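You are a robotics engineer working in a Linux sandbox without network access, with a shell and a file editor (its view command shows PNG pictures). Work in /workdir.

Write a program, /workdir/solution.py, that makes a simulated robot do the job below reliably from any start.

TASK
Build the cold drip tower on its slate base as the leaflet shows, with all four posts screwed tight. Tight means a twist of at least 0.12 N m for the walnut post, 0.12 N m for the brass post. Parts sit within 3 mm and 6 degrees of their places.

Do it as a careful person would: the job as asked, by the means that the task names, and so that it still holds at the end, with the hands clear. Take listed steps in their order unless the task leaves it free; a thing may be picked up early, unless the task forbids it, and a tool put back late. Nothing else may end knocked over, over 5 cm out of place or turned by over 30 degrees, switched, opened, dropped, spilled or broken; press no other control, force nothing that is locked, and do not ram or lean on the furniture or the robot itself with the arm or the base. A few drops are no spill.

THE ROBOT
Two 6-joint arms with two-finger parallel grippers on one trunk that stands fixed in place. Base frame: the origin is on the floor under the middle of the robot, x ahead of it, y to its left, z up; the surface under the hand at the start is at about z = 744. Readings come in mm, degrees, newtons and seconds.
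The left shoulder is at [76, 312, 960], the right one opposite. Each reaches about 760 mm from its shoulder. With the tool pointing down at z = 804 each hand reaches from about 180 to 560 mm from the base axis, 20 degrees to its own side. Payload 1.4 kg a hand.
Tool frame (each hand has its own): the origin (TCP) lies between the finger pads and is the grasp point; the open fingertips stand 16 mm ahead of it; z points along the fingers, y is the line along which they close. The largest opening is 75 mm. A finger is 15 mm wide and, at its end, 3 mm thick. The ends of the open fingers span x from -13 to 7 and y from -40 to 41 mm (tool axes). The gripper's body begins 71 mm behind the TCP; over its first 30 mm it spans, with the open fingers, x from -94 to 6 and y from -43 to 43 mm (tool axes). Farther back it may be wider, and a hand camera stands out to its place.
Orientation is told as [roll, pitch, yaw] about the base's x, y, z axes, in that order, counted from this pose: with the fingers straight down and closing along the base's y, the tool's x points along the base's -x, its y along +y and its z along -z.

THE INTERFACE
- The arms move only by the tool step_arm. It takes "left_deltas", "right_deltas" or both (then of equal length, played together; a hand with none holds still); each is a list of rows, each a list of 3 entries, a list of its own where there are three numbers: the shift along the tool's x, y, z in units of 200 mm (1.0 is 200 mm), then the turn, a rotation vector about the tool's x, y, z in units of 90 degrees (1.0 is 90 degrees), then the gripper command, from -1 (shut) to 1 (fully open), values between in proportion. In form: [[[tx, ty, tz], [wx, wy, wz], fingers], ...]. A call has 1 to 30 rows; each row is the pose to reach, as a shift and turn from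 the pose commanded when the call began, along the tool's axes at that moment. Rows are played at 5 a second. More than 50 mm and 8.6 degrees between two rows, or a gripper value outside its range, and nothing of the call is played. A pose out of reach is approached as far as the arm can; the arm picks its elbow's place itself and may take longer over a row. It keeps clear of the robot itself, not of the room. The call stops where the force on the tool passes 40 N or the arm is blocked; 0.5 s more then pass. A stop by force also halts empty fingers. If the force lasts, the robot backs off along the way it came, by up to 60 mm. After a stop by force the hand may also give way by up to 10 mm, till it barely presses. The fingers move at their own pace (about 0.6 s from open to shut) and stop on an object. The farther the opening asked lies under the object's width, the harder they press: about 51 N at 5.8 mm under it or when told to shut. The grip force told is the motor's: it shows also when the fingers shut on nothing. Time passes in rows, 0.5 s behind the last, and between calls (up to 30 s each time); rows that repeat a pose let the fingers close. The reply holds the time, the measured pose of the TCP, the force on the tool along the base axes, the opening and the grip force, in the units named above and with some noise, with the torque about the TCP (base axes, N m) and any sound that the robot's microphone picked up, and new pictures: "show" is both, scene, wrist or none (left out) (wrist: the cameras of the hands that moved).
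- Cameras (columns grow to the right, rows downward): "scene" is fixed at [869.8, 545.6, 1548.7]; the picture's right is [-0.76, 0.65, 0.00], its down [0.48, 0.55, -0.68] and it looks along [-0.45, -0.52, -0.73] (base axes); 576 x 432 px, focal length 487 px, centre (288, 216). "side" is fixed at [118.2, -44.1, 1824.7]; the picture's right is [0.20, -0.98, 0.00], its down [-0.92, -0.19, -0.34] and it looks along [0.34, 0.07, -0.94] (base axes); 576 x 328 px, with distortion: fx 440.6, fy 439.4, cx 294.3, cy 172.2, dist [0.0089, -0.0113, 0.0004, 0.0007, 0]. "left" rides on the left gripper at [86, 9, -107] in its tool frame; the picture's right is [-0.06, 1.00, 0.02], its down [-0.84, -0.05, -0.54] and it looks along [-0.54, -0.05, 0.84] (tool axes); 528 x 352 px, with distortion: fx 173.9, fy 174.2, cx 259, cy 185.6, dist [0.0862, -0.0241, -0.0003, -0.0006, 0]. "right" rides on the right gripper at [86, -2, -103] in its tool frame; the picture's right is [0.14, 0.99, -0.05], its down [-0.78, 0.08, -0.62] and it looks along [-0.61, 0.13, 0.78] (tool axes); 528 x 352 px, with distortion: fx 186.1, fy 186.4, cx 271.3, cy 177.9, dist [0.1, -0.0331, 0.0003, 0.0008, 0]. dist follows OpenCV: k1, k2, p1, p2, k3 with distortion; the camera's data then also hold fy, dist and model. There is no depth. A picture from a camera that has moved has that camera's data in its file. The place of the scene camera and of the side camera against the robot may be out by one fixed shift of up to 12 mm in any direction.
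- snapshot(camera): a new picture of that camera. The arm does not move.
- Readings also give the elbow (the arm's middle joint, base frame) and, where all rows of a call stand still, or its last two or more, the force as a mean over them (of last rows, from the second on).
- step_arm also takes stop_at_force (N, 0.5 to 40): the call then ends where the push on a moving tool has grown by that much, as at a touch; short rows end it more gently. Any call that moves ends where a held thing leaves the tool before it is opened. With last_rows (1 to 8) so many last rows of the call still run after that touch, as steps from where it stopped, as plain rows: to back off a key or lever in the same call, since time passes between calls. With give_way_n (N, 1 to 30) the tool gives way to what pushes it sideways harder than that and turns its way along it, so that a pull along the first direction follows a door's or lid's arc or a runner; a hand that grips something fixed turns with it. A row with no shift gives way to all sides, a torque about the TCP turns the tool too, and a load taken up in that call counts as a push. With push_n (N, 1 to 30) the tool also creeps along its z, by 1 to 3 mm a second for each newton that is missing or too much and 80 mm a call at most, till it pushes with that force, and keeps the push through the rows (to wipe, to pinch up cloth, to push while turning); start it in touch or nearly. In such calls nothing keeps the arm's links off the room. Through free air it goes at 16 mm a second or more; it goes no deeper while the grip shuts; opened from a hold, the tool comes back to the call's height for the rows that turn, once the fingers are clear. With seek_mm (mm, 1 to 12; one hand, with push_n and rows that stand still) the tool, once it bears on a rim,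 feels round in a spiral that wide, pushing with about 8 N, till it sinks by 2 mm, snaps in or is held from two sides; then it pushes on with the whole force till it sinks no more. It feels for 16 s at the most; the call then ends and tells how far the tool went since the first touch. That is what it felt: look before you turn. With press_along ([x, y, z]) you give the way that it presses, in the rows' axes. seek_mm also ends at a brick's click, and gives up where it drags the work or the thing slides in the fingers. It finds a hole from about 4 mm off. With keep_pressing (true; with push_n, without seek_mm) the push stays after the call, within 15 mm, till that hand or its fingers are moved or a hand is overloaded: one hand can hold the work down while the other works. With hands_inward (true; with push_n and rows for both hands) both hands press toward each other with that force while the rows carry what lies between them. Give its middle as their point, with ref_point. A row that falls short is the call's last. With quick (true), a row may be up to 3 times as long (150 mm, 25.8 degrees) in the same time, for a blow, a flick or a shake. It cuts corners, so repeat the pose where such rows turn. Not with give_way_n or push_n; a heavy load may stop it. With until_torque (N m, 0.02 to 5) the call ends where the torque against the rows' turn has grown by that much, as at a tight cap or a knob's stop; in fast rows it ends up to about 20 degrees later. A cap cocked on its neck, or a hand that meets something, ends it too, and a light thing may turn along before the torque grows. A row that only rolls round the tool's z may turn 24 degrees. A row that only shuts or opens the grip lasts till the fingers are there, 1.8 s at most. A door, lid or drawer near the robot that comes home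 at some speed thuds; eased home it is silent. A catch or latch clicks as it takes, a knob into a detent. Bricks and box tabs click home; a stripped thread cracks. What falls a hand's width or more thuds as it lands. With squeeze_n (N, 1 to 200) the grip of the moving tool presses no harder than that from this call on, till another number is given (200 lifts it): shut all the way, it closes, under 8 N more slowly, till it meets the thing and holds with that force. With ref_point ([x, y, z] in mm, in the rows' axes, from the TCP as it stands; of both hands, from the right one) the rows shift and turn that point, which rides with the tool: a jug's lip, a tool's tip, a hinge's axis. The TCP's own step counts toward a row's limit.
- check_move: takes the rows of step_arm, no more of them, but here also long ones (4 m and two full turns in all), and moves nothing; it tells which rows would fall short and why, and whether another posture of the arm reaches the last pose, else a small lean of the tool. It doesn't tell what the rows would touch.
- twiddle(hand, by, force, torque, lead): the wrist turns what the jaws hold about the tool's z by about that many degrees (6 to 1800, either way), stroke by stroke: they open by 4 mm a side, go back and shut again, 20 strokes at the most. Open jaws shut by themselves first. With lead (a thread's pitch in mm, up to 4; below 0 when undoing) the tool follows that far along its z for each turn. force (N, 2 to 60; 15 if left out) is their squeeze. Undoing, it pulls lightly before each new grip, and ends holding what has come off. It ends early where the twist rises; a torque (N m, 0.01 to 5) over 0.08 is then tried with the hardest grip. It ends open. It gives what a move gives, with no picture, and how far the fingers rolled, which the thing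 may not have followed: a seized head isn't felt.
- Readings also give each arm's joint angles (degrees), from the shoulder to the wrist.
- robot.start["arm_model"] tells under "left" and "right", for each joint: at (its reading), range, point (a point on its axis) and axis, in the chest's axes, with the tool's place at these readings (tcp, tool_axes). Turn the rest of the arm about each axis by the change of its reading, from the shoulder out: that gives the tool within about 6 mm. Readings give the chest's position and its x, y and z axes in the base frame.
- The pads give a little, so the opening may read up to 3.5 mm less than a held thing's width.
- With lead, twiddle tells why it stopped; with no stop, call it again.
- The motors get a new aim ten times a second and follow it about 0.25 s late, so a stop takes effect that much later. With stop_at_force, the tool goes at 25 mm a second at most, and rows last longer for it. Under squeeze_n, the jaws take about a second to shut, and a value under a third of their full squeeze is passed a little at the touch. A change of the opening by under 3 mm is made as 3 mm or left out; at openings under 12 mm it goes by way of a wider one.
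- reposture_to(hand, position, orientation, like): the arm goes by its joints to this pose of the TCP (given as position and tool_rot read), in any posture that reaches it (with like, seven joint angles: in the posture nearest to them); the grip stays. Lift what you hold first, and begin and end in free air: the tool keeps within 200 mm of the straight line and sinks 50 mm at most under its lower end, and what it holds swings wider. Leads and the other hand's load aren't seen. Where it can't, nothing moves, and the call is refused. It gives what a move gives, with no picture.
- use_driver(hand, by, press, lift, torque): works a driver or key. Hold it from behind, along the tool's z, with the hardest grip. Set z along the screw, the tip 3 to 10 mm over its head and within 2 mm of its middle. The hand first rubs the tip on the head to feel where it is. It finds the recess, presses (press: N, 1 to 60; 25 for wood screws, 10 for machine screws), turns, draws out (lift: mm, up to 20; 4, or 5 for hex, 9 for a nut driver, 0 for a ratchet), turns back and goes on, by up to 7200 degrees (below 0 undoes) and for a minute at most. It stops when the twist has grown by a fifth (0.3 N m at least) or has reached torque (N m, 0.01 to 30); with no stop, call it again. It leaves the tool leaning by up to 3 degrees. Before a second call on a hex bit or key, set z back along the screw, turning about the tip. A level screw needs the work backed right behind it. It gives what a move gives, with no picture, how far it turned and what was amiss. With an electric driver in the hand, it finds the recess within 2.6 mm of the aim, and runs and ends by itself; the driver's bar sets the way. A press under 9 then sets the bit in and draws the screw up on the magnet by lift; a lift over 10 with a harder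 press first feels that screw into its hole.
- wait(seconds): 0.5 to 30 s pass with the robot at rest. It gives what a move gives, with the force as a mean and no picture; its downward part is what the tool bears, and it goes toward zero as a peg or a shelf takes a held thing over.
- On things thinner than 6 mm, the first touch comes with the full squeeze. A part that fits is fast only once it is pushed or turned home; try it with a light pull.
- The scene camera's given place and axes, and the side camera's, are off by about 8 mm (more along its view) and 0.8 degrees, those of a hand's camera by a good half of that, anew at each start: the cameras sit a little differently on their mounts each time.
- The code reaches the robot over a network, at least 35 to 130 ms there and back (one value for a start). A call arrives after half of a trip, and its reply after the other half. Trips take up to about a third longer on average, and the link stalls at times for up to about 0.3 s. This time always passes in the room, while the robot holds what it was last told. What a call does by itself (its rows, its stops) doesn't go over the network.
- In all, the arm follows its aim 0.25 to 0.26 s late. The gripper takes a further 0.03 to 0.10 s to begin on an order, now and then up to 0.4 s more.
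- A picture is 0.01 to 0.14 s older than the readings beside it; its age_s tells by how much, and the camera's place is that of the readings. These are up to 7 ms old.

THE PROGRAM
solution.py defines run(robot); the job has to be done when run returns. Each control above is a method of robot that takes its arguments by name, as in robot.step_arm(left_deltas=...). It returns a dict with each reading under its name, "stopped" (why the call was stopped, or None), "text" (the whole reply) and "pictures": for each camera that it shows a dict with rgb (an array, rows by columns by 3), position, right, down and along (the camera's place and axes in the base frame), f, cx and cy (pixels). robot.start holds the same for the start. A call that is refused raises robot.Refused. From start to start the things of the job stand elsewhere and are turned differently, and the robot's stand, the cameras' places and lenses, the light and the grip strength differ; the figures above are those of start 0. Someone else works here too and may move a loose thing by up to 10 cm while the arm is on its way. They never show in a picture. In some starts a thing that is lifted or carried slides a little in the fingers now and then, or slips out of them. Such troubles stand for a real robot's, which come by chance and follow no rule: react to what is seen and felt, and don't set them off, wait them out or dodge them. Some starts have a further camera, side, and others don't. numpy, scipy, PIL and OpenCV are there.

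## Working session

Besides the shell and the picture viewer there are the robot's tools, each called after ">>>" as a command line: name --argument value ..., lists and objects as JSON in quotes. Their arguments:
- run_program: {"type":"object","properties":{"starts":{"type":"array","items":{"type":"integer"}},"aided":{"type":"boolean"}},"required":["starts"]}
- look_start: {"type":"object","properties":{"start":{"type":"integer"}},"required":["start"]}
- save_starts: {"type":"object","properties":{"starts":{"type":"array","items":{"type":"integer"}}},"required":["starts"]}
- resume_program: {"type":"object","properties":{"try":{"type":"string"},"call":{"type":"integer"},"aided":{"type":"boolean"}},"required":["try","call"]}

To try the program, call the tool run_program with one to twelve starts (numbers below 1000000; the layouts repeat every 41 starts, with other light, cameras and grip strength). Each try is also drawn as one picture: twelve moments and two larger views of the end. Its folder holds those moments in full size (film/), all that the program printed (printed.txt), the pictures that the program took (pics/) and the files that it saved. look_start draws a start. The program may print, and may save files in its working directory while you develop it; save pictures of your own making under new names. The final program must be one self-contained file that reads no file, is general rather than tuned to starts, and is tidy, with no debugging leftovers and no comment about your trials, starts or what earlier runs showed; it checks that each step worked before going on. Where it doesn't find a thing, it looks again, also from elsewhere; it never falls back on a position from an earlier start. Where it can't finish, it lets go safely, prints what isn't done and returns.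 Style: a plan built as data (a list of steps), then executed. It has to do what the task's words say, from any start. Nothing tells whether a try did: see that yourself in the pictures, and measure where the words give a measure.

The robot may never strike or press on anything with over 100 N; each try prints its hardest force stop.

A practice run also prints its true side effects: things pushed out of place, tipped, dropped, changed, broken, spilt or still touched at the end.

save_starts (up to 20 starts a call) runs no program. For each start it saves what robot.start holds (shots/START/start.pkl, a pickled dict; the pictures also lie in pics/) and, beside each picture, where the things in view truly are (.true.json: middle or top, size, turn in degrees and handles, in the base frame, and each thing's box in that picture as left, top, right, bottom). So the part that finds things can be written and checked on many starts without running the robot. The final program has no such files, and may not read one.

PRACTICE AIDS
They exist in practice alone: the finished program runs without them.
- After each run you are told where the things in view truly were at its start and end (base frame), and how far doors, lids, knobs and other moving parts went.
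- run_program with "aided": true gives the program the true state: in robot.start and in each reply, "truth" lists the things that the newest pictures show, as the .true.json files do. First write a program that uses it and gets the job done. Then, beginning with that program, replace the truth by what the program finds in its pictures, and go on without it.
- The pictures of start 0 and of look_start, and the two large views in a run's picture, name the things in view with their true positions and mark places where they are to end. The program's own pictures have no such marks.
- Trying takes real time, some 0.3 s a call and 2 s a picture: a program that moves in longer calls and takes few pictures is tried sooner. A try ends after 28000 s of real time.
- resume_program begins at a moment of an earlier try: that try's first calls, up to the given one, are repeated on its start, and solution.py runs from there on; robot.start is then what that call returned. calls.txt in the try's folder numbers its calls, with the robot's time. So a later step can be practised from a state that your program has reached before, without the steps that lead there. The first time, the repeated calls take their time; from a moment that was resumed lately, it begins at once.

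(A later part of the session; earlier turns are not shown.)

```bash
cd /workdir; cat src/i_building.py
```

```text
# ---------------------------------------------------------------- building

ATTEMPTS = 14
FEELING = [1.0, 1.8, 1.4, 2.4, 1.8, 3.0]
HOVER = 8.0
MOST_LOAD = 36.0
CLEAR_SHARE = 0.56
MOST_TURNS = 7
LIGHT_SQUEEZE, FIRM_SQUEEZE = 17, 42
TIGHT_TWIST, AMPLE_TWIST = 0.13, 0.16


class Builder:
    """Carries out the steps of the plan."""

    def __init__(self, robot):
        self.world = World(robot.start)
        self.arms = Arms(robot, self.world)
        self.planner = Planner(self.world, self.arms)
        self.watcher = Watcher(self.world, self.arms, self.planner)
        self.built = {}
        self.grasp = None

    def begin(self):
        self.watcher.survey([step.shape for step in PLAN])
        self.built["base"] = base = self.world.base
        if base.pose[0, 0] < 0:
            base.pose = base.pose @ turn(EZ, 180)

    def carry_out(self, step):
        """Do one step; each failure is followed by a fresh and somewhat different attempt."""
        failures, mended = [], 0
        for _ in range(ATTEMPTS):
            self.planner.whim = min(len(failures), 4)
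            self.watcher.least_share = LEAST_SHARE - 0.03 * min(len(failures), 5)
            try:
                if len(failures) > mended:
                    mended = len(failures)
                    self.recover(failures)
                if step.name not in self.built:
                    self.bring(step)
                if step.name in self.built:
                    if step.screwed:
                        self.screw(step)
                    return
            except Failed as failure:
                failures.append(failure)
        raise failures[-1] if failures else Failed(f"no hand can bring the {step.name} to its place")

    def seat_of(self, step):
        """The step's seat; where no fit guides the part, it lies halfway from its support's middle to the tower's."""
        scale, supports = self.world.scale, [self.built[name] for name in step.on]
        place = np.array([step.x, 0, step.z]) * scale
        if not step.entry:
            place[:2] += inverse(supports[0].pose)[:2, 3] / 2
        return Seat(supports, shift(place), step.entry * scale, step.clear * scale, step.drop, step.snug,
                    leeway=1.4 + 0.2 * self.planner.whim, probe=12 if step.screwed else 7, beyond=step.beyond)

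    def loose(self):
        return [t for t in self.world.things if t.shape in GRIPS and t not in self.built.values()]

    def misfit(self, thing, seat):
        """How far a thing is beside and above a seat, and by what angle it is askew."""
        pose = inverse(self.world.goal(seat)) @ self.world.pose_of(thing, self.arms.postures)
        offset = rotated(self.world.goal(seat), pose[:3, 3])
        turned = 0 if thing.shape.round else abs((heading(pose[:, 0]) + 90) % 180 - 90)
        return norm(offset[:2]), offset[2], max(lean(pose), turned)

    def is_seated(self, thing, seat, proud=0.0, strictness=1.0):
        beside, above, askew = strictness * (self.misfit(thing, seat) - proud * EY)
        return (beside < (3.2 if seat.entry else seat.leeway + 0.2)
                and -(6 + proud) * strictness < above < max(2.5, 0.12 * seat.entry) and askew < 4.5)

    def bring(self, step):
        """Carry the step's part to its seat or to a resting place on the way, or set aside a part that hinders this."""
        seat = self.seat_of(step)
        spares = [self.seat_of(later) for later in PLAN[PLAN.index(step) + 1:][:1] if later.shape is step.shape]
        grasp = self.grasp or self.choose(step.shape, seat, spares)
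        thing, proud = grasp.thing, step.drop if step.screwed else 0
        if self.grasp:
            self.put()
        elif thing.seat and thing.seat.snug and not self.is_seated(thing, seat):
            grasp.seat = seat
            self.take(grasp)
            self.press_home([grasp.hand])
        elif not self.is_seated(thing, seat, proud):
            self.lift(self.take(grasp))
            self.put()
        final = grasp.seat.supports == seat.supports and norm((grasp.seat.pose - seat.pose)[:3, 3]) < 5
        if final and not seat.entry:
            self.attach(thing, seat, 0, (2, 2, 0.3, 0.1, 0.1, 0.1), sure=False)
            self.watcher.gauge(thing)
        elif final:
            for strictness in (2, 1.4):
                if not self.is_seated(thing, seat, proud, strictness):
                    self.watcher.examine(thing)
        if thing.shape is not step.shape:
            self.world.reset(thing, self.world.pose_of(thing), FOUND_SPREAD)
        elif self.is_seated(thing, seat, proud):
            self.built[step.name] = thing
            self.attach(thing, seat, 0, (0.7, 0.7, 0.4 + proud / 2, 0.2, 0.2, 0.4))
            thing.pose = raised(thing.pose, proud)
        elif final:
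            raise Failed(f"the {step.name} does not sit in its place")

    def inspect(self, grasp):
        eye = (self.world.pose_of(grasp.thing) @ grasp.way[0] @ self.world.mounts[grasp.hand])[:3, 3]
        return self.watcher.inspect(grasp.thing, grasp.hand, [eye], self.loose())

    def choose(self, shape, seat, spares):
        """A grasp of a loose part of this shape, or of one in its way, that has just been seen from nearby."""
        for _ in range(4):
            things = [t for t in self.loose() if t.shape is shape]
            if not things:
                self.watcher.seek([shape])
                if all(t.shape is not shape for t in self.loose()):
                    self.world.phantoms = []
                    break
                continue
            grasp = max((self.planner.grasp(t, seat, spares) for t in things),
                        key=lambda grasp: grasp.merit + 100 * bool(grasp.thing.seat))
            if self.inspect(grasp):
                aside = self.planner.clearing(grasp.thing, [t for t in self.loose() if t is not grasp.thing])
                if not aside:
                    return self.planner.grasp(grasp.thing, seat, spares)
                if self.inspect(aside):
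                    return self.planner.grasp(aside.thing, aside.seat)
        raise Failed(f"the {shape.name} was not found")

    def take(self, grasp):
        """Close the fingers on a thing; returns the tool's way out with it."""
        world, arms, thing, hand, grip = self.world, self.arms, grasp.thing, grasp.hand, grasp.grip
        if not np.isfinite(grasp.merit):
            raise Failed(f"no hand can take the {thing.shape.name} to its place")

        def stance(back=0.0):
            return backed(world.pose_of(thing) @ grasp.way[0], back)

        def miss():
            return twist_between(np.eye(4), inverse(arms.tool(hand)) @ stance())

        self.watcher.park(OTHER[hand])
        arms.grip(hand, grip.opening(world.scale, PICK_SPARE))
        self.watcher.go(hand, stance(BACK))
        self.watcher.expect([hand], [thing])
        arms.glide(hand, stance(BACK - 12), stance(16))
        arms.settle(hand, stance(16), learning=0.3)
        self.watcher.expect([hand], [thing])
        arms.glide(hand, stance(10), stance(), step=4)
        for rise, allowed in ((0, 1.5), (0, 2.2), (0, 3.5), (2, 3.5), (2, 4.5)):
            arms.settle(hand, raised(stance(), rise))
            if norm((raised(stance(), rise) - arms.tool(hand))[:3, 3]) < allowed and miss()[2] < 3 + self.planner.whim / 2:
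                break
        else:
            raise Failed(f"the fingers did not get round the {thing.shape.name}")
        width = arms.grip(hand, 0, squeeze_n=grip.squeeze)
        if abs(width - grip.width * world.scale) > 4:
            raise Failed(f"the fingers did not close on the {thing.shape.name}")
        way = world.pose_of(thing) @ grasp.way
        held = twisted(np.eye(4), miss() * (1, 0, 1, 0, 1, 0)) @ inverse(grasp.way[0])
        spread = (1.5, 1.2, 1.5, 4, 2, 3) if grip.aside else (1.5, 0.6, 1.5, 1, 2.5, 1)
        world.reset(thing, held, spread, shift(EZ * grip.bite - held[:3, 3]), holder=hand)
        self.grasp = grasp
        return way

    def lift(self, way):
        self.arms.glide(self.grasp.hand, *way[1:], step=5)
        self.check_grip()
        self.watcher.expect([self.grasp.hand], [self.grasp.thing])

    def is_gripping(self):
        return self.arms.postures[self.grasp.hand].opening > self.grasp.grip.width * self.world.scale - 5

    def check_grip(self):
        if not self.is_gripping():
            raise Failed(f"the {self.grasp.thing.shape.name} slipped out of the fingers")

    def tool_for(self, near, height):
        """The tool's pose that brings the held thing to this height over its seat, turned as little as may be from `near`."""
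        thing, seat = self.grasp.thing, self.grasp.seat
        goal = shift(np.r_[seat.beyond * unit(near[:2, 2]), height]) @ self.world.goal(seat)
        pose = aligned(near @ thing.pose, goal[:3, 2])
        if not thing.shape.round:
            pose = goal @ turn(EZ, 180 * (pose[:3, 0] @ goal[:3, 0] < 0))
        return shift(goal[:3, 3] - pose[:3, 3]) @ pose @ inverse(thing.pose)

    def look(self, hands, doubt=0.0):
        """Fit the held thing, which may have slid, and its seat; returns the least of their shares."""
        thing = self.grasp.thing
        self.check_grip()
        self.world.loosen(thing.slot, doubt * np.array((1.5, 0.2, 1.5, 0.5, 2, 0.5)), shift(-thing.pose[:3, 3]))
        return self.watcher.expect(hands, [thing] + self.grasp.seat.supports)

    def watch_way(self, hand, seat, way, eyes=()):
        """Bring the other hand to watch this one's way into a seat; returns whether that was possible."""
        return self.watcher.watch(OTHER[hand], raised(self.world.goal(seat), seat.entry + 8)[:3, 3],
                                  [(way[-2] @ self.world.mounts[hand])[:3, 3], *eyes], 25,
                                  other_way=[*way, raised(way[0], 15), backed(way[-1], BACK)])

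    def arrive(self, hand, seat, way):
        """Bring the hand to the start of its way in, and the other hand to watch; returns those that can see."""
        world, watcher, other = self.world, self.watcher, OTHER[hand]
        start = inverse(world.goal(seat)) @ way[0]
        if self.watch_way(hand, seat, way):
            watcher.expect([other], seat.supports)
            corners = watcher.route(hand, world.goal(seat) @ start)
            if corners:
                self.arms.travel(hand, corners)
                return [hand, other]
        watcher.park(other)
        watcher.go(hand, world.goal(seat) @ start)
        return [hand, other] if self.watch_way(hand, seat, way) else [hand]

    def put(self):
        """Lower the held thing into its seat under the eyes of both cameras, or set it down if it is held amiss."""
        arms, hand, seat = self.arms, self.grasp.hand, self.grasp.seat
        way = self.planner.way_in(self.grasp.thing, seat)
        if way is None:
            return self.set_down()
        hands = self.arrive(hand, seat, way)
        self.look(hands, doubt=1)
        if seat.clear:
            way = way @ inverse(way[-1]) @ self.tool_for(way[-1], seat.drop)
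            arms.settle(hand, way[0], learning=0.4)
            self.look(hands)
            arms.glide(hand, *way[1:-2])
        self.press_home(self.enter(way, hands))

    def enter(self, way, hands):
        """Line the held thing up over its seat and feel it in; returns the hands that watch it then."""
        arms, thing, hand, seat = self.arms, self.grasp.thing, self.grasp.hand, self.grasp.seat
        touch, lead = seat.entry or seat.drop, np.zeros(3)

        def tool(height=0.0):
            return self.tool_for(way[-1], touch + height)

        arms.settle(hand, tool(HOVER + 5), learning=0.75)
        unclear = self.look(hands) < CLEAR_SHARE
        for count, radius in enumerate(FEELING):
            arms.settle(hand, tool(HOVER), learning=0.25)
            if (count in (2, 4) or unclear and not count) and self.watch_way(hand, seat, way, [arms.views[OTHER[hand]].eye]):
                hands = [hand, OTHER[hand]]
                self.look(hands, doubt=1)
            self.look(hands)
            if self.misfit(thing, seat)[0] > min(2, seat.leeway + seat.entry):
                arms.settle(hand, tool(HOVER), learning=0.25)
                self.look(hands)
            if seat.entry > seat.drop:
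                arms.feel(hand, tool(), HOVER, seat.probe, radius)
            else:
                arms.lower(hand, shift(lead) @ tool(-seat.entry), seat.entry + HOVER, max(1.5, 0.7 * seat.leeway - seat.drop))
            load = 0
            for _ in range(3 * seat.snug):
                load = arms.lower(hand, tool(), -6, 10, max(load, 0))
            self.look(hands, doubt=0.4)
            if self.has_entered(thing, seat):
                return hands
            miss = self.world.pose_of(thing, arms.postures) - self.world.goal(seat)
            lead[:2] = np.clip(lead[:2] - 0.6 * miss[:2, 3], -3, 3)
        raise Failed(f"the {thing.shape.name} did not go into its place")

    def has_entered(self, thing, seat):
        beside, above, askew = self.misfit(thing, seat)
        above += thing.shape.round * thing.shape.radius * max(0, askew - 3) * RAD
        return (beside < seat.leeway and above < max(2.5, seat.drop + 0.85 * seat.leeway)
                or seat.entry > 0 and beside < 4 and above < max(seat.entry - 3, seat.entry / 2))

    def press_home(self, hands):
        """Bring a thing that has entered its seat all the way down, and let go."""
        arms, thing, hand, seat = self.arms, self.grasp.thing, self.grasp.hand, self.grasp.seat
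        near, load = arms.tool(hand), MOST_LOAD / 3
        for extra in (2, 3, 3, 4, 6, 9) if seat.entry else ():
            above = self.misfit(thing, seat)[1]
            tool = self.tool_for(near, above)
            if seat.snug:
                load = arms.lower(hand, tool, 0, np.clip(above + extra, 1, 20), np.clip(load, 0, MOST_LOAD))
            elif above < 2 or (above < seat.drop + 1.5 and seat.drop > 3.5):
                break
            else:
                arms.lower(hand, tool, 0, min(20, above - seat.drop * (seat.drop > 8)), extra)
            self.look(hands)
        if seat.entry and self.misfit(thing, seat)[1] > max(seat.entry - 4.5, seat.drop + 2.5, 4):
            raise Failed(f"the {thing.shape.name} jams above its place")
        self.let_go(thing, seat)
        arms.glide(hand, backed(arms.tool(hand), BACK), step=6)
        self.watcher.expect(hands, [thing])

    def attach(self, thing, seat, height, spread, sure=True):
        """Note that a thing stands, or is supposed to stand, at this height over a seat."""
        parent = seat.supports[0] if len(seat.supports) == 1 else seat.supports[0].parent
        pose = raised(self.world.goal(seat), height)
        self.world.reset(thing, inverse(self.world.pose_of(parent)) @ pose, spread, parent=parent)
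        thing.seat = None if sure else seat

    def let_go(self, thing, seat):
        hand, above = thing.holder, self.misfit(thing, seat)[1]
        self.arms.grip(hand, self.planner.widest_opening(thing))
        self.arms.droops[hand], self.grasp = DROOP, None
        spread = np.array((1.2, 1.2, 2, 1.5, 1.5, 1)) / (1 + seat.snug)
        self.attach(thing, seat, np.clip(above, 0, 6) / 2, spread, sure=False)

    def screw(self, step):
        """Run a post down in light strokes, each begun with a firm twist, until that twist meets resistance."""
        world, arms, post = self.world, self.arms, self.built[step.name]
        opening = GRIPS[post.shape][0].opening(world.scale, 22)
        hand, holds = self.planner.sweep(post, opening)

        def stroke():
            return shift(world.pose_of(post)[:3, 3]) @ holds

        def look():
            world.loosen(post.slot, (0, 0, 0.8, 0, 0, 0))
            world.loosen(world.base.slot, 2 * LOOSE_DRIFT)
            self.watcher.expect([hand], [post, post.parent])

        def twist():
            arms.follow(hand, stroke()[[1, 2, 2]])
            return arms.reply[hand + "_torque"][2]

        self.watcher.park(OTHER[hand])
        self.watcher.go(hand, backed(stroke()[0], BACK))
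        arms.grip(hand, opening)
        look()
        idle = []
        for _ in range(3):
            arms.glide(hand, stroke()[0])
            idle.append(twist())
        arms.glide(hand, stroke()[0])
        resisted, turned = [], 0
        while sum(felt > AMPLE_TWIST for felt in resisted) < 2 and len(resisted) < 7 and turned < MOST_TURNS * 360:
            look()
            arms.grip(hand, 0, squeeze_n=FIRM_SQUEEZE + 3 * min(sum(felt < AMPLE_TWIST for felt in resisted), 3))
            felt = twist() - np.mean(idle)
            resisted = resisted + [felt] if felt > AMPLE_TWIST / 2 else []
            if not resisted:
                arms.grip(hand, 0, squeeze_n=LIGHT_SQUEEZE)
                arms.follow(hand, stroke()[3:])
            arms.grip(hand, opening)
            back = stroke()[:2 if resisted else -1][::-1]
            arms.follow(hand, back)
            turned += STROKE_STEP * len(back)
        arms.glide(hand, backed(stroke()[0], BACK))
        look()
        self.watcher.examine(post)
        if len(resisted) < 2 or max(resisted) < TIGHT_TWIST or not self.is_seated(post, self.seat_of(step)):
            raise Failed(f"the {step.name} did not come tight")
        self.attach(post, self.seat_of(step), 0, (0.4, 0.4, 0.5, 0.2, 0.2, 0.4))

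    def recover(self, failures):
        """Bring the hands into free air after a failure, and look for what has been lost."""
        world, arms, watcher, failure = self.world, self.arms, self.watcher, failures[-1]
        lost = None
        if self.grasp:
            thing, hand, seat = self.grasp.thing, self.grasp.hand, self.grasp.seat
            arms.grip(hand, 0)
            if not self.is_gripping():
                if self.misfit(thing, seat)[0] < 7:
                    self.attach(thing, seat, 0, (3, 3, 3, 4, 4, 2), sure=False)
                else:
                    lost = thing.shape, watcher.middle(thing)
                    world.things.remove(thing)
                arms.droops[hand], self.grasp = DROOP, None
        for hand in SIDE:
            self.withdraw(hand)
        if lost:
            watcher.seek([lost[0]], lost[1])
        elif isinstance(failure, Missed) and failure.thing in self.built.values():
            if self.grasp:
                watcher.park(self.grasp.hand)
            watcher.seek([BASE], world.base.pose[:3, 3])
        elif isinstance(failure, Missed) and failure.thing in self.loose() and not (self.grasp or failure.thing.seat):
            watcher.forget(failure.thing)
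            watcher.seek([failure.thing.shape], watcher.middle(failure.thing))
        elif self.grasp and len(failures) % 2 == 0:
            self.set_down()

    def withdraw(self, hand):
        arms, planner = self.arms, self.planner
        empty = hand in self.watcher.free_hands()
        if empty and arms.openings[hand] == 0:
            arms.grip(hand, min(FULL_OPENING, arms.postures[hand].opening + RELEASE_SPARE))
        if planner.clearance(hand, arms.joints(hand), planner.tool_balls(hand)) < 8:
            poses = backed(arms.tool(hand), np.linspace(BACK, 8, 7)) if empty else raised(arms.tool(hand), np.linspace(LIFT, 5, 5))
            poses = poses[planner.room(hand, backward(self.world.stands[hand], poses)) > 1]
            if len(poses):
                arms.glide(hand, poses[0], step=6)

    def set_down(self):
        """Put the held thing on any free place: upright, or else lying or leaning so little that it rocks back."""
        thing = self.grasp.thing
        rocking = heading(np.array([thing.shape.height / 2, thing.shape.radius])) / 2
        for leaning, drop in product((0, 90) if thing.shape.slender else (0, rocking, -rocking), (0, 6)):
            for seat in self.planner.resting_places(thing, leaning, drop):
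                if self.planner.way_in(thing, seat) is not None:
                    self.grasp.seat = seat
                    return self.put()
        raise Failed(f"no place was found to set the {thing.shape.name} down")

    def finish(self):
        """Leave the hands empty and clear of the work."""
        for _ in range(3):
            try:
                for hand in SIDE:
                    self.withdraw(hand)
                if self.grasp and self.is_gripping():
                    self.set_down()
                for hand in SIDE:
                    self.watcher.park(hand)
                return
            except Failed as failure:
                print(f"While clearing the hands: {failure}.")


def run(robot):
    builder, steps = Builder(robot), list(PLAN)
    try:
        builder.begin()
        while steps:
            builder.carry_out(steps[0])
            steps.pop(0)
    except Failed as failure:
        print(f"Stopped, because {failure}. Not done: {', '.join(step.name for step in steps)}.")
    if builder.built:
        builder.finish()
```

```bash
cd /workdir; cat src/f_planning.py
```

```text
# ---------------------------------------------------------------- planning

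TRAVEL_GAP = 18.0
BODY_GAP = 6.0
ARM_GAP = 24.0
LIFT = 45.0
BACK = 56.0
APPROACH = 16.0
STROKE_STEP = 8
CRAMPED = 35.0
PICK_SPARE, RELEASE_SPARE = 16.0, 8.0
TILTS = np.r_[-126:-36:12, -36:90:6, 90:140:12]


@dataclass(frozen=True)
class Grip:
    """Where the pads hold a part, its width there, the pads' point along the tool, the squeeze and the usable tilts."""
    height: float
    width: float
    bite: float = 10.0
    squeeze: float = 30.0
    ahead: float = 0.0
    aside: float = 0.0
    cost: float = 0.0
    tilts: range = range(-180, 180)

    def opening(self, scale, spare):
        return min(FULL_OPENING, self.width * scale + spare)

    def holds(self, scale, tilts):
        """The tool's pose in the part's frame, for each tilt."""
        return tool_pose(np.array([self.ahead, self.aside, self.height]) * scale, 0, tilts) @ shift(-EZ * self.bite)


DECK_GRIPS = ([Grip(9.5, 58, squeeze=50, ahead=x, cost=abs(x) / 2) for x in (0, -22, 22)]
              + [Grip(8.5, 10.5, squeeze=50, aside=y, cost=8, tilts=range(0, 50)) for y in (-24, 24)])
GRIPS = {
    COASTER: [Grip(8.5, 57, squeeze=20)],
    WALNUT_POST: [Grip(84, 19.8, 4), Grip(70, 19.8, 11, cost=10)],
    SERVER: [Grip(56, 55, 4, 25)],
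    LONG_DECK: DECK_GRIPS,
    BRASS_POST: [Grip(87, 18, 4, 50), Grip(70, 18, 11, 50, cost=10)],
    RING: ([Grip(15.5, 47.8, squeeze=20)]
           + [Grip(15.5, 10, squeeze=20, ahead=-1.5, aside=y, cost=3, tilts=range(-12, 50)) for y in (-19, 19)]),
    AMBER_GLASS: [Grip(54, 54, 4, 25), Grip(60, 54, 8, 25, cost=3)],
    FILTER: [Grip(38, 13.6, squeeze=50), Grip(35.5, 13.6, 13, 50, cost=10)],
    SPREADER: [Grip(12.5, 55.8, squeeze=20)],
    SHORT_DECK: DECK_GRIPS,
    BLUE_GLASS: [Grip(60, 54, 4, 25)],
    NOZZLE: [Grip(74.5, 14.8), Grip(72, 14.8, 13, cost=10), Grip(17, 12.6, cost=15, tilts=range(-130, -70))],
    COVER: [Grip(22, 14, tilts=range(-42, 91))],
    FINIAL: [Grip(16, 18.3), Grip(14, 18.3, 13, cost=10)],
}


@dataclass
class Grasp:
    """One hand's way to take a part: the tool's way out in the part's frame, and the seat that it leads to."""
    thing: Thing
    hand: str
    grip: Grip
    way: np.ndarray
    seat: Seat
    merit: float


def way_out(tools, shape, pose, seat):
    """The poses by which each tool lifts a part: away from the robot's body, or leaning back out of a deep seat."""
    if not seat:
        outward = np.maximum(-tools[..., :1, 2:3], 0) * (not shape.slender)
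        return shift((EZ + outward * EX) * np.linspace(0, LIFT, 3)[:, None]) @ tools[..., None, :, :]
    way = raised(tools[..., None, :, :], np.linspace(0, seat.entry + APPROACH - seat.drop, 3))
    if seat.clear > seat.entry:
        foot = shift(pose[:3, 3])
        leaning = foot @ turn(tools[..., None, :3, 1], np.array([-8, -16, -28])) @ inverse(foot) @ tools[..., None, :, :]
        rises = np.linspace(seat.entry, seat.clear, 4)[1:] + APPROACH - seat.drop
        way = np.concatenate([way, raised(leaning, rises)], axis=-3)
    return way


class Planner:
    """Finds grasps, viewpoints and ways that keep the arms clear of everything."""

    def __init__(self, world, arms):
        self.world, self.arms = world, arms
        self.random = np.random.default_rng(1)
        self.whim = 0.0

    def tool_balls(self, hand, opening=None, cargo=()):
        """Spheres over the hand and what it carries, given as (shape, pose in the tool) or as held now."""
        world = self.world
        if opening is None:
            opening = self.arms.postures[hand].opening
            cargo = [(t.shape, t.pose) for t in world.things if t.holder == hand]
        return np.concatenate([hand_balls(opening, world.mounts[hand])]
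                              + [moved_balls(pose, shape.balls() * world.scale) for shape, pose in cargo])

    def balls_at(self, hand, joints, tool_balls=None):
        tool_balls = self.tool_balls(hand) if tool_balls is None else tool_balls
        return arm_balls(link_frames(self.world.stands[hand], joints), tool_balls)

    def gaps(self, balls, ignore=(), other_arm=None, berth=ARM_GAP, grazing=False):
        """The least distance to any obstacle for each set of spheres; grazing fingers may touch the table."""
        world = self.world
        centres, radii = balls[..., :3].reshape(-1, 3), balls[..., 3].ravel()
        floor = centres[:, 2] - world.table
        gaps = world.clutter.query(centres, distance_upper_bound=100)[0] - 12
        for thing in world.things:
            if not thing.holder and thing not in ignore:
                pose, shape = world.pose_of(thing), thing.shape
                reach = world.scale * (shape.radius + shape.height * np.sin(lean(pose) * RAD)) + 2 * TRAVEL_GAP
                near = np.flatnonzero(np.abs(centres[:, 1] - pose[1, 3]) < reach + radii)
                near = near[np.abs(centres[near, 0] - pose[0, 3]) < reach + radii[near]]
                distance = shape.distance(placed(inverse(pose), centres[near]) / world.scale) * world.scale
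                nearest = floor if shape is BOARD else gaps
                nearest[near] = np.minimum(nearest[near], distance)
        if other_arm is not None:
            for group in (other_arm[other_arm[:, 3] < 15], other_arm[other_arm[:, 3] >= 15]):
                distance, index = cKDTree(group[:, :3]).query(centres, 3, distance_upper_bound=150)
                gaps = np.minimum(gaps, (distance - np.r_[group[:, 3], 0][index]).min(axis=1) - berth)
        floor = np.where(grazing & (floor > radii * 1.5 - 3), np.inf, floor)
        return (np.minimum(gaps, floor) - radii).reshape(balls.shape[:-1]).min(axis=-1)

    def clearance(self, hand, joints, tool_balls, **options):
        """The same for the arm at true joint angles; the robot's body counts both truly and as the joints read."""
        gaps = self.gaps(self.balls_at(hand, joints, tool_balls), **options)
        for angles in (joints, joints - self.arms.offsets(hand)):
            balls = arm_balls(link_frames(STANDS[hand], angles), tool_balls[:HAND_BALL_COUNT])[..., 3:, :]
            to_body, near = np.full(balls.shape[:-1], np.inf), balls[..., 0] < 250
            to_body[near] = depth_outside(ROBOT_SOLIDS, balls[near, :3]).min(axis=-1) - balls[near, 3]
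            gaps = np.minimum(gaps, to_body.min(axis=-1) - BODY_GAP + self.whim)
        return gaps

    def route(self, hand, goal):
        """Corners of a free way from where the arm is to these true joint angles, or None."""
        stand, start, tool_balls = self.world.stands[hand], self.arms.joints(hand), self.tool_balls(hand)
        other = self.balls_at(OTHER[hand], self.arms.joints(OTHER[hand]))

        def gaps(joints):
            return self.clearance(hand, joints, tool_balls, other_arm=other)

        ends = np.array([start, goal])
        places, end_gaps = forward(stand, ends)[:, :3, 3], gaps(ends)

        def free(a, b, margin):
            way = np.linspace(a, b, int(np.max(np.abs(b - a) / (1.5, 2, 2, 4, 5, 8))) + 3)
            away = norm(forward(stand, way)[:, None, :3, 3] - places)
            needed = np.minimum(margin, np.min(end_gaps - 2 + np.maximum(away - 40, 0) / 8, axis=1))
            return all(np.all(gaps(way[k::3]) > needed[k::3]) for k in range(3))

        if free(start, goal, TRAVEL_GAP):
            return [goal]
        poses = forward(stand, start + self.random.random((400, 1)).round(1) * (goal - start))
        detours = self.random.normal(size=(400, 6)) * (50, 50, 50, 12, 12, 12) + (-20, 0, 90, 0, -12, 0)
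        vias = backward(stand, twisted(poses, detours * self.random.uniform(0.3, 2.5, (400, 1))))
        vias = vias[self.room(hand, vias) > 3]
        vias = vias[np.argsort(norm(vias - start) + norm(vias - goal))]
        vias = vias[gaps(vias) > TRAVEL_GAP + 5]
        vias = vias[::len(vias) // 60 + 1]
        for margin in (TRAVEL_GAP, TRAVEL_GAP / 2):
            firsts, lasts = [], []
            for via in vias:
                first, last = free(start, via, margin), free(via, goal, margin)
                if first and last:
                    return [via, goal]
                firsts, lasts = firsts + [via] * first, lasts + [via] * last
            for first, last in sorted(product(firsts, lasts), key=lambda pair: norm(pair[0] - pair[1]))[:60]:
                if free(first, last, margin):
                    return [first, last, goal]
        return None

    def room(self, hand, joints):
        """How far the joints are from their ends, both truly and as they read."""
        return np.minimum(joint_room(joints), joint_room(joints - self.arms.offsets(hand)))

    def stances(self, hand, thing, seat, holds, opening, ignore=()):
        """For each hold, the merit and the tool's way out of the best stance at a seat, or where the thing is."""
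        world, shape, balls = self.world, thing.shape, self.tool_balls(hand, opening)
        pose = raised(world.goal(seat), seat.drop) if seat else world.pose_of(thing)
        tools = pose @ turn(EZ, np.arange(0, 360, 10 if shape.round else 180)) @ holds[:, None]
        ways = way_out(tools, shape, pose, seat or thing.seat)
        joints = backward(world.stands[hand], np.concatenate([ways, backed(tools[:, :, None], (BACK / 2, BACK))], axis=2))
        room = self.room(hand, joints).min(axis=-1)
        body = moved_balls(holds, balls[2 * len(FINGER_BALLS):]) / world.scale
        apart = np.all(shape.distance(body[..., :3]) > body[..., 3] + 2, axis=1)
        tilts, rolls = heading(-tools[..., 2, [2, 0]]), np.abs(tools[..., 2, 1])
        fit = (room > 2) & (np.abs(tilts) < 96) & (rolls < 0.5) & apart[:, None] & (pose[1, 3] * SIDE[hand] > -260)
        merits = np.full(room.shape, -np.inf)
        if fit.any():
            gaps = self.clearance(hand, joints[fit], balls, ignore=[thing, *ignore], grazing=True).min(axis=-1)
            wrist = np.abs(joints[fit][:, 0, 4:]).sum(axis=-1)
            merits[fit] = np.where(gaps > 0.5, -40 / np.clip(gaps, 0.5, 15) - 40 / room[fit] - wrist / 80, -np.inf)
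        merits += self.whim * self.random.normal(size=merits.shape) - ((tilts - 15) / 31) ** 2 - 20 * rolls ** 2
        return merits.max(axis=1), ways[np.arange(len(holds)), merits.argmax(axis=1)]

    def all_stances(self, thing, place, spare, ignore=()):
        """The same for each hand and grip, and each tilt."""
        scale, found = self.world.scale, []
        for hand, grip in product(SIDE, GRIPS[thing.shape]):
            merits, ways = self.stances(hand, thing, place, grip.holds(scale, TILTS), grip.opening(scale, spare), ignore)
            found.append((np.where(np.isin(TILTS, grip.tilts), merits, -np.inf), ways))
        return [np.array(column) for column in zip(*found)]

    def way_in(self, thing, seat):
        """The tool's poses that bring a held thing down to a seat, or None."""
        opening = self.arms.postures[thing.holder].opening + RELEASE_SPARE / 2
        merits, ways = self.stances(thing.holder, thing, seat, inverse(thing.pose)[None], opening)
        return ways[0, ::-1] if np.isfinite(merits[0]) else None

    def resting_places(self, thing, leaning=0.0, drop=0.0, berth=-np.inf):
        """Some free seats on the table or, upright, also on the boards and the base; the nozzle stands only in its holder."""
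        world, shape, seats = self.world, thing.shape, []
        if shape is NOZZLE and not leaning:
            return [Seat([t], np.eye(4), HOLDER.height * world.scale, drop=5) for t in world.things if t.shape is HOLDER]
        attitude = (lying_attitude(shape, world.scale) if leaning == 90
                    else raised(turn(EY, leaning), shape.radius * world.scale * np.sin(abs(leaning) * RAD)))
        slabs = [t for t in world.things if t.shape in (BASE, BOARD) and not leaning]
        for support, height in [(world.base, 0)] + [(t, 2 * t.shape.box[2] * world.scale) for t in slabs]:
            spots = at_height(self.random.uniform((230, -520), (560, 520), (1500, 2)), support.pose[2, 3] + height)
            poses = shift(spots) @ turn(EZ, self.random.uniform(-90, 90, len(spots))) @ attitude
            balls = moved_balls(poses, shape.balls() * world.scale)
            if height:
                extent = np.abs(placed(inverse(support.pose), balls[..., :3])[..., :2])
                free = (extent < support.shape.box[:2] * world.scale - 6).all(axis=(1, 2))
            else:
                free = (on_map(world.bare, balls) > 12).all(axis=1)
            for peg in world.pegs:
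                free &= (norm(balls[..., :2] - peg).min(axis=1) > 12) & (norm(spots[:, :2] - peg) > shape.radius)
            for other in world.things:
                if other.shape is not BOARD and not other.holder:
                    free &= norm((spots - world.pose_of(other)[:3, 3])[:, :2]) > other.shape.radius + berth
            poses, balls = poses[free], balls[free]
            balls[..., 2] += 12
            poses = poses[self.gaps(balls, [thing]) > 9][:24]
            poses = poses[np.argsort(np.abs(poses[:, 1, 3]) * self.random.random(len(poses)))[:12 if leaning else 5]]
            seats += [Seat([support], inverse(support.pose) @ pose, drop=drop, leeway=6 + self.whim) for pose in poses]
        return seats

    def grasp(self, thing, seat, spare_seats=None):
        """The best way to take a part to a seat; with spare seats, also to a place from where that is easier."""
        pose, kinds = self.world.pose_of(thing), list(product(SIDE, GRIPS[thing.shape]))
        costs = np.array([[grip.cost] for _, grip in kinds])
        picks, ways = self.all_stances(thing, None, PICK_SPARE)
        places, _ = self.all_stances(thing, seat, RELEASE_SPARE)
        merits, target = picks + places - costs, seat
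        if spare_seats is not None and merits.max() < picks.max() + places.max() - 20:
            rests = spare_seats + self.resting_places(thing)
            if is_lying(pose) or thing.shape is NOZZLE:
                rests += self.resting_places(thing, 90)
            for rest in rests:
                there, _ = self.all_stances(thing, rest, PICK_SPARE)
                detour = picks + there - costs + np.max(there + places - costs) - 8 - rest.entry / 4
                if detour.max() > merits.max():
                    merits, target = detour, rest
        best = np.unravel_index(merits.argmax(), merits.shape)
        return Grasp(thing, *kinds[best[0]], inverse(pose) @ ways[best], target, merits[best])

    def clearing(self, thing, neighbours):
        """If a part stands too cramped, a grasp that sets the most hindering of its neighbours aside."""
        def ease(*gone):
            return self.all_stances(thing, None, PICK_SPARE, gone)[0].max()

        cramped, pose = ease(), self.world.pose_of(thing)
        if cramped < ease(*neighbours) - CRAMPED:
            nearest = sorted(neighbours, key=lambda t: norm((self.world.pose_of(t) - pose)[:2, 3]) - t.shape.height)[:4]
            for other, berth in product(sorted(nearest, key=ease, reverse=True), (110, 60)):
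                grasps = [self.grasp(other, rest) for rest in self.resting_places(other, berth=berth)]
                if any(grasp.merit > max(cramped, -2 * CRAMPED) for grasp in grasps):
                    return max(grasps, key=lambda grasp: grasp.merit)
        return None

    def sweep(self, post, opening):
        """The hand and its poses about the post's foot, in clockwise order, of the best stroke for screwing."""
        tilts, best = np.arange(-12, 67, 6), (-np.inf,)
        holds = turn(EZ, np.arange(200, -201, -STROKE_STEP)) @ GRIPS[post.shape][0].holds(self.world.scale, tilts)[:, None]
        tools = backed((shift(self.world.pose_of(post)[:3, 3]) @ holds)[:, :, None], (0, BACK))
        for hand in SIDE:
            joints = backward(self.world.stands[hand], tools)
            gaps = self.clearance(hand, joints, self.tool_balls(hand, opening), ignore=[post])
            fit = (self.room(hand, joints) > (5, 2)).all(axis=-1) & (gaps > 7).all(axis=-1)
            for k, row in enumerate(fit):
                ends = np.flatnonzero(np.diff(np.r_[0, row, 0])).reshape(-1, 2)
                for first, last in ends[ends[:, 1] - ends[:, 0] > 5]:
                    best = max(best, (np.log(last - first) - abs(tilts[k]) / 40, hand, k, first, last))
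        if len(best) == 1:
            raise Failed(f"no hand can turn the {post.shape.name}")
        _, hand, k, first, last = best
        return hand, holds[k, first:last]

    def widest_opening(self, thing):
        """How far the hand that holds a thing may open where it is."""
        hand = thing.holder
        openings = np.minimum(self.arms.postures[hand].opening + np.array([PICK_SPARE, 12, RELEASE_SPARE]), FULL_OPENING)
        gaps = [self.clearance(hand, self.arms.joints(hand), self.tool_balls(hand, opening), ignore=[thing], grazing=True)
                for opening in openings]
        return openings[np.argmax(np.array(gaps) > min(3, gaps[-1] - 1))]

    def viewpoint(self, hand, target, other_arm, eyes, steepness, lowest):
        """True joint angles from which the hand's camera sees the target, and not as the given eyes do."""
        world, view, count = self.world, self.arms.views[hand], 12000
        azimuth, elevation, distance, pan, dip = self.random.uniform(
            (0, -5, 135, -45, -5), (360, 85, 380, 45, 50), (count, 5)).T
        ways = (turn(EZ, azimuth) @ turn(EY, elevation))[:, :3, 0]
        tools = tool_pose(target - ways * distance[:, None], azimuth + pan, 90 - elevation - dip)
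        tools = tools @ shift(-world.mounts[hand][:3, 3])
        joints = backward(world.stands[hand], tools)
        surroundings = target + np.r_[28 * np.eye(3), -28 * np.eye(3), list(product((-60, 60), (-60, 60), (-40, -130)))]
        surroundings[6:, 2] = np.maximum(surroundings[6:, 2], world.table)
        seen = view.sees(placed(view.pose @ inverse(tools @ world.mounts[hand]), surroundings))[1]
        merits = -distance / 50 - np.abs(elevation - steepness) / 20 - norm(joints - self.arms.joints(hand)) / 150
        merits += seen.sum(axis=1) / 3 - norm(joints[:, 3:]) / 70
        merits += 6 * np.min([norm(np.cross(ways, unit(target - eye))) for eye in eyes], axis=0, initial=1)
        fit = (self.room(hand, joints) > 3) & seen[:, :6].all(axis=1) & (tools[:, 2, 3] > world.table + max(lowest, 75))
        fit &= target[2] - ways[:, 2] * distance > world.table + 1.2 * lowest
        order = np.argsort(-merits)
        without_cargo = other_arm[other_arm[:, 3] >= FINGER_BALLS[:, 3].min()]
        for first in range(0, fit.sum(), 300):
            best = order[fit[order]][first:first + 300]
            sights = target - ways[best, None] * np.linspace(36, distance[best], 40, axis=1)[..., None]
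            sights = at_height(sights, 0)
            good = self.gaps(sights[:, :4], other_arm=without_cargo, berth=5) > 1
            good &= self.gaps(sights[:, 4:], other_arm=without_cargo, berth=2) > 4
            good &= depth_outside(ROBOT_SOLIDS, sights[..., :3]).min(axis=(1, 2)) > 16
            good &= self.clearance(hand, joints[best], self.tool_balls(hand), other_arm=other_arm) > TRAVEL_GAP + 6
            if good.any():
                openness = np.minimum(self.gaps(sights[good, 16:]), 15)
                return joints[best[good][np.argmax(merits[best[good]] + openness / 8)]]
        return None
```

```bash
cd /workdir; cat src/g_plan.py; cat dev/t97.py; cat dev/sub.py
```

```text
# -------------------------------------------------------------------- plan

@dataclass(frozen=True)
class Step:
    """Put a part on earlier ones, at x and z in their frames; the other figures are those of a Seat."""
    name: str
    shape: Shape
    on: list
    x: float
    z: float
    entry: float
    clear: float = 0.0
    drop: float = 0.0
    snug: bool = False
    beyond: float = 0.0
    screwed: bool = False


PLAN = [
    Step("cork coaster", COASTER, ["base"], 0, BASE_TOP, 3.5, drop=4),
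    Step("first walnut post", WALNUT_POST, ["base"], WALNUT_X, BASE_TOP, 11, drop=4, screwed=True),
    Step("second walnut post", WALNUT_POST, ["base"], -WALNUT_X, BASE_TOP, 11, drop=4, screwed=True),
    Step("glass server", SERVER, ["cork coaster"], 0, COASTER.height, 0),
    Step("long deck", LONG_DECK, ["first walnut post", "second walnut post"], 0, WALNUT_TOP, 10.5),
    Step("first brass post", BRASS_POST, ["long deck"], BRASS_X, DECK_TOP, 11, drop=4, screwed=True),
    Step("second brass post", BRASS_POST, ["long deck"], -BRASS_X, DECK_TOP, 11, drop=4, screwed=True),
    Step("lower seat ring", RING, ["long deck"], 0, DECK_TOP - 7.8, 7.8, drop=5),
    Step("amber glass", AMBER_GLASS, ["lower seat ring"], 0, RING.height - 14, 14),
    Step("white filter", FILTER, ["amber glass"], 0, GLASS_FLOOR, AMBER_GLASS.height - GLASS_FLOOR, snug=True),
    Step("drip spreader", SPREADER, ["amber glass"], 0, AMBER_GLASS.height - 5.6, 5.6, drop=3),
    Step("short deck", SHORT_DECK, ["first brass post", "second brass post"], 0, BRASS_TOP, 23),
    Step("upper seat ring", RING, ["short deck"], 0, DECK_TOP - 7.8, 7.8, drop=5),
    Step("blue glass", BLUE_GLASS, ["upper seat ring"], 0, RING.height - 14, 14, beyond=1),
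    Step("drip nozzle", NOZZLE, ["blue glass"], 0, GLASS_FLOOR - 26, 26, BLUE_GLASS.height - GLASS_FLOOR + 26, drop=17, beyond=1),
    Step("walnut cover", COVER, ["blue glass"], 0, BLUE_GLASS.height - 6, 6, beyond=0.8),
    Step("first finial", FINIAL, ["first brass post"], 0, BRASS_TOP + DECK_TOP, 11, drop=3),
    Step("second finial", FINIAL, ["second brass post"], 0, BRASS_TOP + DECK_TOP, 11, drop=3),
]
"""which loose parts does the next part hem in"""
import sys,re,glob,time
from ck import *
runs={}
for d in sorted(glob.glob('../runs/02[3-9]*')+glob.glob('../runs/030*')):
    if 'DONE second finial' in open(d+'/say.txt').read(): runs[int(d.split('start')[1])%41]=d
for k in sorted(runs)[int(sys.argv[1])::2]:
    d=runs[k]; out={}; t0=time.time()
    for f in sorted(glob.glob(d+'/c[0-9]*.pkl')):
        b=undump(f); P=b.planner; w=b.world; P.whim=0; step=PLAN[b.next]
        if b.next not in (1,2,4,5,6,11,13,15): continue
        ghost=Thing(step.shape,w.goal(b.seat_of(step)),None); loose=b.loose(); w.things.append(ghost)
        tower=list(b.built.values())[1:]+[ghost]
        ease=lambda t,gone:P.all_stances(t,None,PICK_SPARE,gone)[0].max()
        for t in loose:
            r=norm((w.pose_of(t)-w.base.pose)[:2,3])
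            if t.shape is not step.shape and r<260:
                a=ease(t,loose)
                if a<-12:
                    c=ease(t,loose+tower)
                    if a<c-6: out.setdefault(f'{t.shape.name} r{r:.0f}'[:len(t.shape.name)+4],[]).append(f'{b.next}:{a:.0f}/{c:.0f}')
    print(k,d[-12:],out,round(time.time()-t0),flush=True)
def sub(f,a,b,n=1):
    import glob
    f=glob.glob(f'/workdir/src/{f}_*.py')[0] if len(f)==1 else f
    s=open(f).read(); assert s.count(a)>=1,(f,a); assert n==0 or s.count(a)==1,('many',a); open(f,'w').write(s.replace(a,b))
def between(f,a,b,new):
    import glob
    f=glob.glob(f'/workdir/src/{f}_*.py')[0] if len(f)==1 else f
    s=open(f).read(); i=s.index(a); j=s.index(b,i) if b else len(s); open(f,'w').write(s[:i]+new+s[j:])
```

```bash
cd /workdir; cat src/h_looking.py; cat dev/t96.py; cat dev/ck.py
```

```text
# ----------------------------------------------------------------- looking

# Places in free air from which the left hand surveys the table: x, y, z, azimuth and tilt.
LOOKOUTS = [(270, 440, 945, 0, 0), (400, 450, 940, -20, 5), (490, 400, 940, -60, 10), (480, 260, 940, 0, 20),
            (520, 330, 940, 60, 15), (370, 250, 940, 40, 0), (260, 250, 940, 0, -5), (260, 60, 940, -10, 0),
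            (380, 60, 940, -70, 0), (470, 100, 940, 40, 10), (520, 60, 1000, -30, 45), (450, 150, 1080, -50, 40)]
REST = (260, 460, 1000, 30, 0)
LEAST_SHARE, GONE_SHARE = 0.5, 0.3
NEAR = 140.0


def lookout(hand, x, y, z, azimuth, tilt):
    return tool_pose((x, y * SIDE[hand], z), azimuth * SIDE[hand], tilt)


class Watcher:
    """Brings the hand cameras to where they see something, and keeps the world model true."""

    def __init__(self, world, arms, planner):
        self.world, self.arms, self.planner = world, arms, planner
        self.least_share = LEAST_SHARE
        self.forgotten, self.doubted = [], []

    def route(self, hand, pose):
        return self.planner.route(hand, backward(self.world.stands[hand], pose))

    def go(self, hand, pose, make_way=True):
        """Travel to a pose; if there is no free way, the other arm makes way first."""
        corners = self.route(hand, pose) or self.route(hand, pose)
        if corners:
            self.arms.travel(hand, corners)
        elif make_way:
            self.go(OTHER[hand], lookout(OTHER[hand], *REST), make_way=False)
            self.go(hand, pose, make_way=False)
        else:
            raise Failed(f"no free way was found for the {hand} arm")

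    def park(self, hand):
        rest = lookout(hand, *REST)
        if norm(twist_between(self.arms.tool(hand), rest)) > 45:
            self.go(hand, rest)
        if self.arms.openings[hand] < FULL_OPENING and hand in self.free_hands():
            self.arms.grip(hand, FULL_OPENING)

    def free_hands(self):
        return [hand for hand in SIDE if all(thing.holder != hand for thing in self.world.things)]

    def middle(self, thing):
        return placed(self.world.pose_of(thing, self.arms.postures), EZ * thing.shape.height * self.world.scale / 2)

    def survey(self, shapes):
        views = []
        for hand in sorted(SIDE, key=lambda hand: -self.arms.tool(hand)[2, 3]):
            tool = self.arms.tool(hand)
            self.arms.glide(hand, raised(tool, max(0, 960 - tool[2, 3])), lookout(hand, *REST), step=30)
        for hand, place in product(SIDE, LOOKOUTS + [REST]):
            with suppress(Failed):
                self.arms.glide(hand, lookout(hand, *place), step=35)
            views.append(self.arms.look(hand))
        survey(self.world, views, shapes)
        self.world.covariance *= 4

    def watch(self, hand, target, eyes, steepness, lowest=0, other_way=()):
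        """Bring a camera to see the target, clear of the other hand's way; returns whether that was possible."""
        other = OTHER[hand]
        joints = [self.arms.joints(other)] + [backward(self.world.stands[other], pose) for pose in other_way]
        other_arm = self.planner.balls_at(other, np.array(joints)).reshape(-1, 4)
        for _ in range(3):
            viewpoint = self.planner.viewpoint(hand, target, other_arm, eyes, steepness, lowest)
            corners = viewpoint is not None and self.planner.route(hand, viewpoint)
            if corners:
                self.arms.travel(hand, corners)
                return True
        return False

    def observe(self, hands, wanted):
        """Take pictures and fit the wanted things and their neighbours; returns the shown shares."""
        things = [t for t in self.world.things if t in wanted
                  or norm((self.middle(t) - self.middle(wanted[0]))[:2]) < NEAR + t.shape.radius]
        return track(self.world, [self.arms.look(hand) for hand in hands], things, wanted, self.least_share)

    def expect(self, hands, wanted):
        """The same, but the wanted things have to be there; returns the least of their shares."""
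        shares = self.observe(hands, wanted)
        for thing in wanted:
            if shares.get(thing, 1) < self.least_share - (0.15 if thing.holder or thing.parent else 0):
                raise Missed(thing)
        return min(shares.get(thing, 1) for thing in wanted)

    def examine(self, thing):
        """Look afresh at a thing that has been put on another, from two sides at once."""
        self.world.loosen(thing.slot, (1.5, 1.5, 2, 2, 2, 1))
        hands = []
        for hand in self.free_hands():
            eyes = [(self.arms.tool(side) @ self.world.mounts[side])[:3, 3] for side in SIDE]
            if self.watch(hand, self.middle(thing), eyes, 20):
                hands.append(hand)
        self.expect(hands or self.free_hands(), [thing, thing.parent])

    def gauge(self, thing):
        """Measure from above, from many sides, where a thing stands on the tower."""
        views = self.look_around(self.middle(thing), (80, 60, 70), 130)
        things = [t for t in self.world.things if t.parent or t is self.world.base]
        if not views or track(self.world, views, things, [thing], self.least_share).get(thing, 0) < self.least_share - 0.15:
            raise Missed(thing)

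    def look_around(self, target, steepnesses, lowest):
        views, hands = [], self.free_hands()
        for hand in hands:
            self.park(hand)
        for hand in hands:
            if target[1] * SIDE[hand] > -200 or len(hands) == 1:
                for steepness in steepnesses:
                    if self.watch(hand, target, [view.eye for view in views], steepness, lowest):
                        views.append(self.arms.look(hand))
                self.park(hand)
        return views

    def look_everywhere(self):
        views = []
        for hand in self.free_hands():
            self.park(hand)
        for hand in self.free_hands():
            for place in LOOKOUTS + self.planner.random.uniform(-1, 1, (len(LOOKOUTS), 5)) * (30, 60, 10, 30, 5):
                joints = backward(self.world.stands[hand], lookout(hand, *place))
                if (self.planner.room(hand, joints) > 3
                        and self.planner.clearance(hand, joints, self.planner.tool_balls(hand)) > 1.5 * TRAVEL_GAP):
                    self.go(hand, lookout(hand, *place))
                    views.append(self.arms.look(hand))
            self.park(hand)
        return views

    def forget(self, thing):
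        """Take a thing out of the world; a place that has misled twice is passed over from then on."""
        self.world.things.remove(thing)
        ghost = Thing(thing.shape, self.world.pose_of(thing, self.arms.postures), thing.slot)
        if any(t.shape is ghost.shape and norm((t.pose - ghost.pose)[:3, 3]) < 12 for t in self.forgotten):
            self.world.phantoms.append(ghost)
        self.forgotten.append(ghost)

    def seek(self, shapes, where=None):
        """Look for parts around a place, or all over the table."""
        if where is None:
            views = self.look_everywhere()
        else:
            views = self.look_around(np.r_[where[:2], self.world.table + 30], (75, 45, 60, 45), 170)
        if views and shapes == [BASE]:
            find_base_again(Finder(self.world, views))
        elif views:
            standing = [t for t in self.world.things if not t.holder]
            Adjustment(self.world, views).fit_edges(standing, standing)
            find_parts(Finder(self.world, views), shapes, where)

    def look_across(self, thing, hand):
        """See a lying thing from its side, which shows at which end its foot is."""
        where, axis, views = self.middle(thing), thing.pose[:3, 2], []
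        self.park(OTHER[hand])
        for steepness in (85, 65, 45):
            if self.watch(hand, where, [where + axis], steepness, lowest=100):
                views.append(self.arms.look(hand))
        if views:
            tell_ends(self.world, sorted(views, key=lambda view: abs(unit(view.eye - where) @ axis))[:2], thing)

    def inspect(self, thing, hand, eyes, loose):
        """Whether a part is where it is believed to be; it and its loose neighbours are sought anew if not."""
        where, shares, evidence = self.middle(thing), {}, 0
        least = (LEAST_SHARE + self.least_share) / 2 + (-0.03 if thing.shape.clear or thing.shape.mouth else 0.07)
        for other in loose:
            self.world.loosen(other.slot, (0.7, 0.7, 0.3, 0.1, 0.1, 0.3))
        for looker, steepness in ((hand, 45), (hand, 70), (OTHER[hand], 45), (hand, 45)):
            self.park(OTHER[looker])
            if self.watch(looker, where, eyes, steepness, lowest=100):
                shares = self.observe([looker], [thing])
                eyes = [self.arms.views[looker].eye]
                evidence += max(shares.get(thing, 0) - least, -0.07)
            if not -0.18 < evidence < 0.1:
                break
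        there = evidence > 0
        if there and is_lying(thing.pose) and not thing.seat and thing.shape is not NOZZLE:
            self.look_across(thing, looker)
        gone = [t for t in loose
                if (not there if t is thing else shares.get(t, 1) < GONE_SHARE and t not in self.doubted)]
        for other in gone:
            self.forget(other)
        if gone:
            known = list(self.world.things)
            self.seek([other.shape for other in gone], where)
            found = [t.shape for t in self.world.things if t not in known]
            kept = [t for t in gone if t is not thing and t.shape not in found]
            self.world.things += kept
            self.doubted += kept
        return there
"""server: estimate at gauge vs truth then and at the end"""
import pickle,sys,glob,re,numpy as np,os
np.set_printoptions(precision=1,suppress=True,linewidth=200)
A=[]
for d in sorted(sum([glob.glob(f'/workdir/runs/{a}') for a in sys.argv[1:]],[])):
    txt=open(d+'/say.txt').read(); L=pickle.load(open(d+'/calls.pkl','rb'))
    def T(n): return {x['name']:np.array(x['centre'][:2]) for _,_,o in L[:n] for x in o.get('truth') or []}
    m=re.search(r'\[(\d+) \d+s\] DONE glass server',txt)
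    if not m: continue
    F=[(int(a),np.array(b.split(),float)[:2]) for a,b in re.findall(r'\[(\d+) \d+s\]\s+MISFIT glass_server free \[(.*?)\]',txt) if f'[{a} ' in ''.join(re.findall(r'\[\d+ \d+s\] GAUGE',txt))]
    F=list(dict(F).items())
    def off(t): return t['glass server']-(t['cork coaster']+t['slate tower base'])/2
    e=T(len(L)); t=T(int(m[1]))
    for n,f in F: A.append(np.r_[f,off(T(n))])
    if len(F)>1 or np.hypot(*off(e))>1.5: print(d[-12:],[(f,off(T(n))) for n,f in F].__repr__().replace('array',''),'end',off(e))
A=np.array(A); E=A[:,2:]-A[:,:2]; np.set_printoptions(precision=2)
print(len(A),'est',A[:,:2].mean(0),A[:,:2].std(0),'true',A[:,2:].mean(0),A[:,2:].std(0),'err',E.mean(0),E.std(0),'slope',(A[:,:2]*A[:,2:]).sum()/(A[:,:2]**2).sum()); print(np.sort(np.hypot(*A[:,:2].T)).round(1))
import sys,os; os.environ['OMP_NUM_THREADS']=os.environ['OPENBLAS_NUM_THREADS']='1'
sys.path.insert(0,'/workdir/dev')
exec(open('/workdir/dev/sol.py').read()); exec(open('/workdir/dev/dlib.py').read())
from view import grid
```

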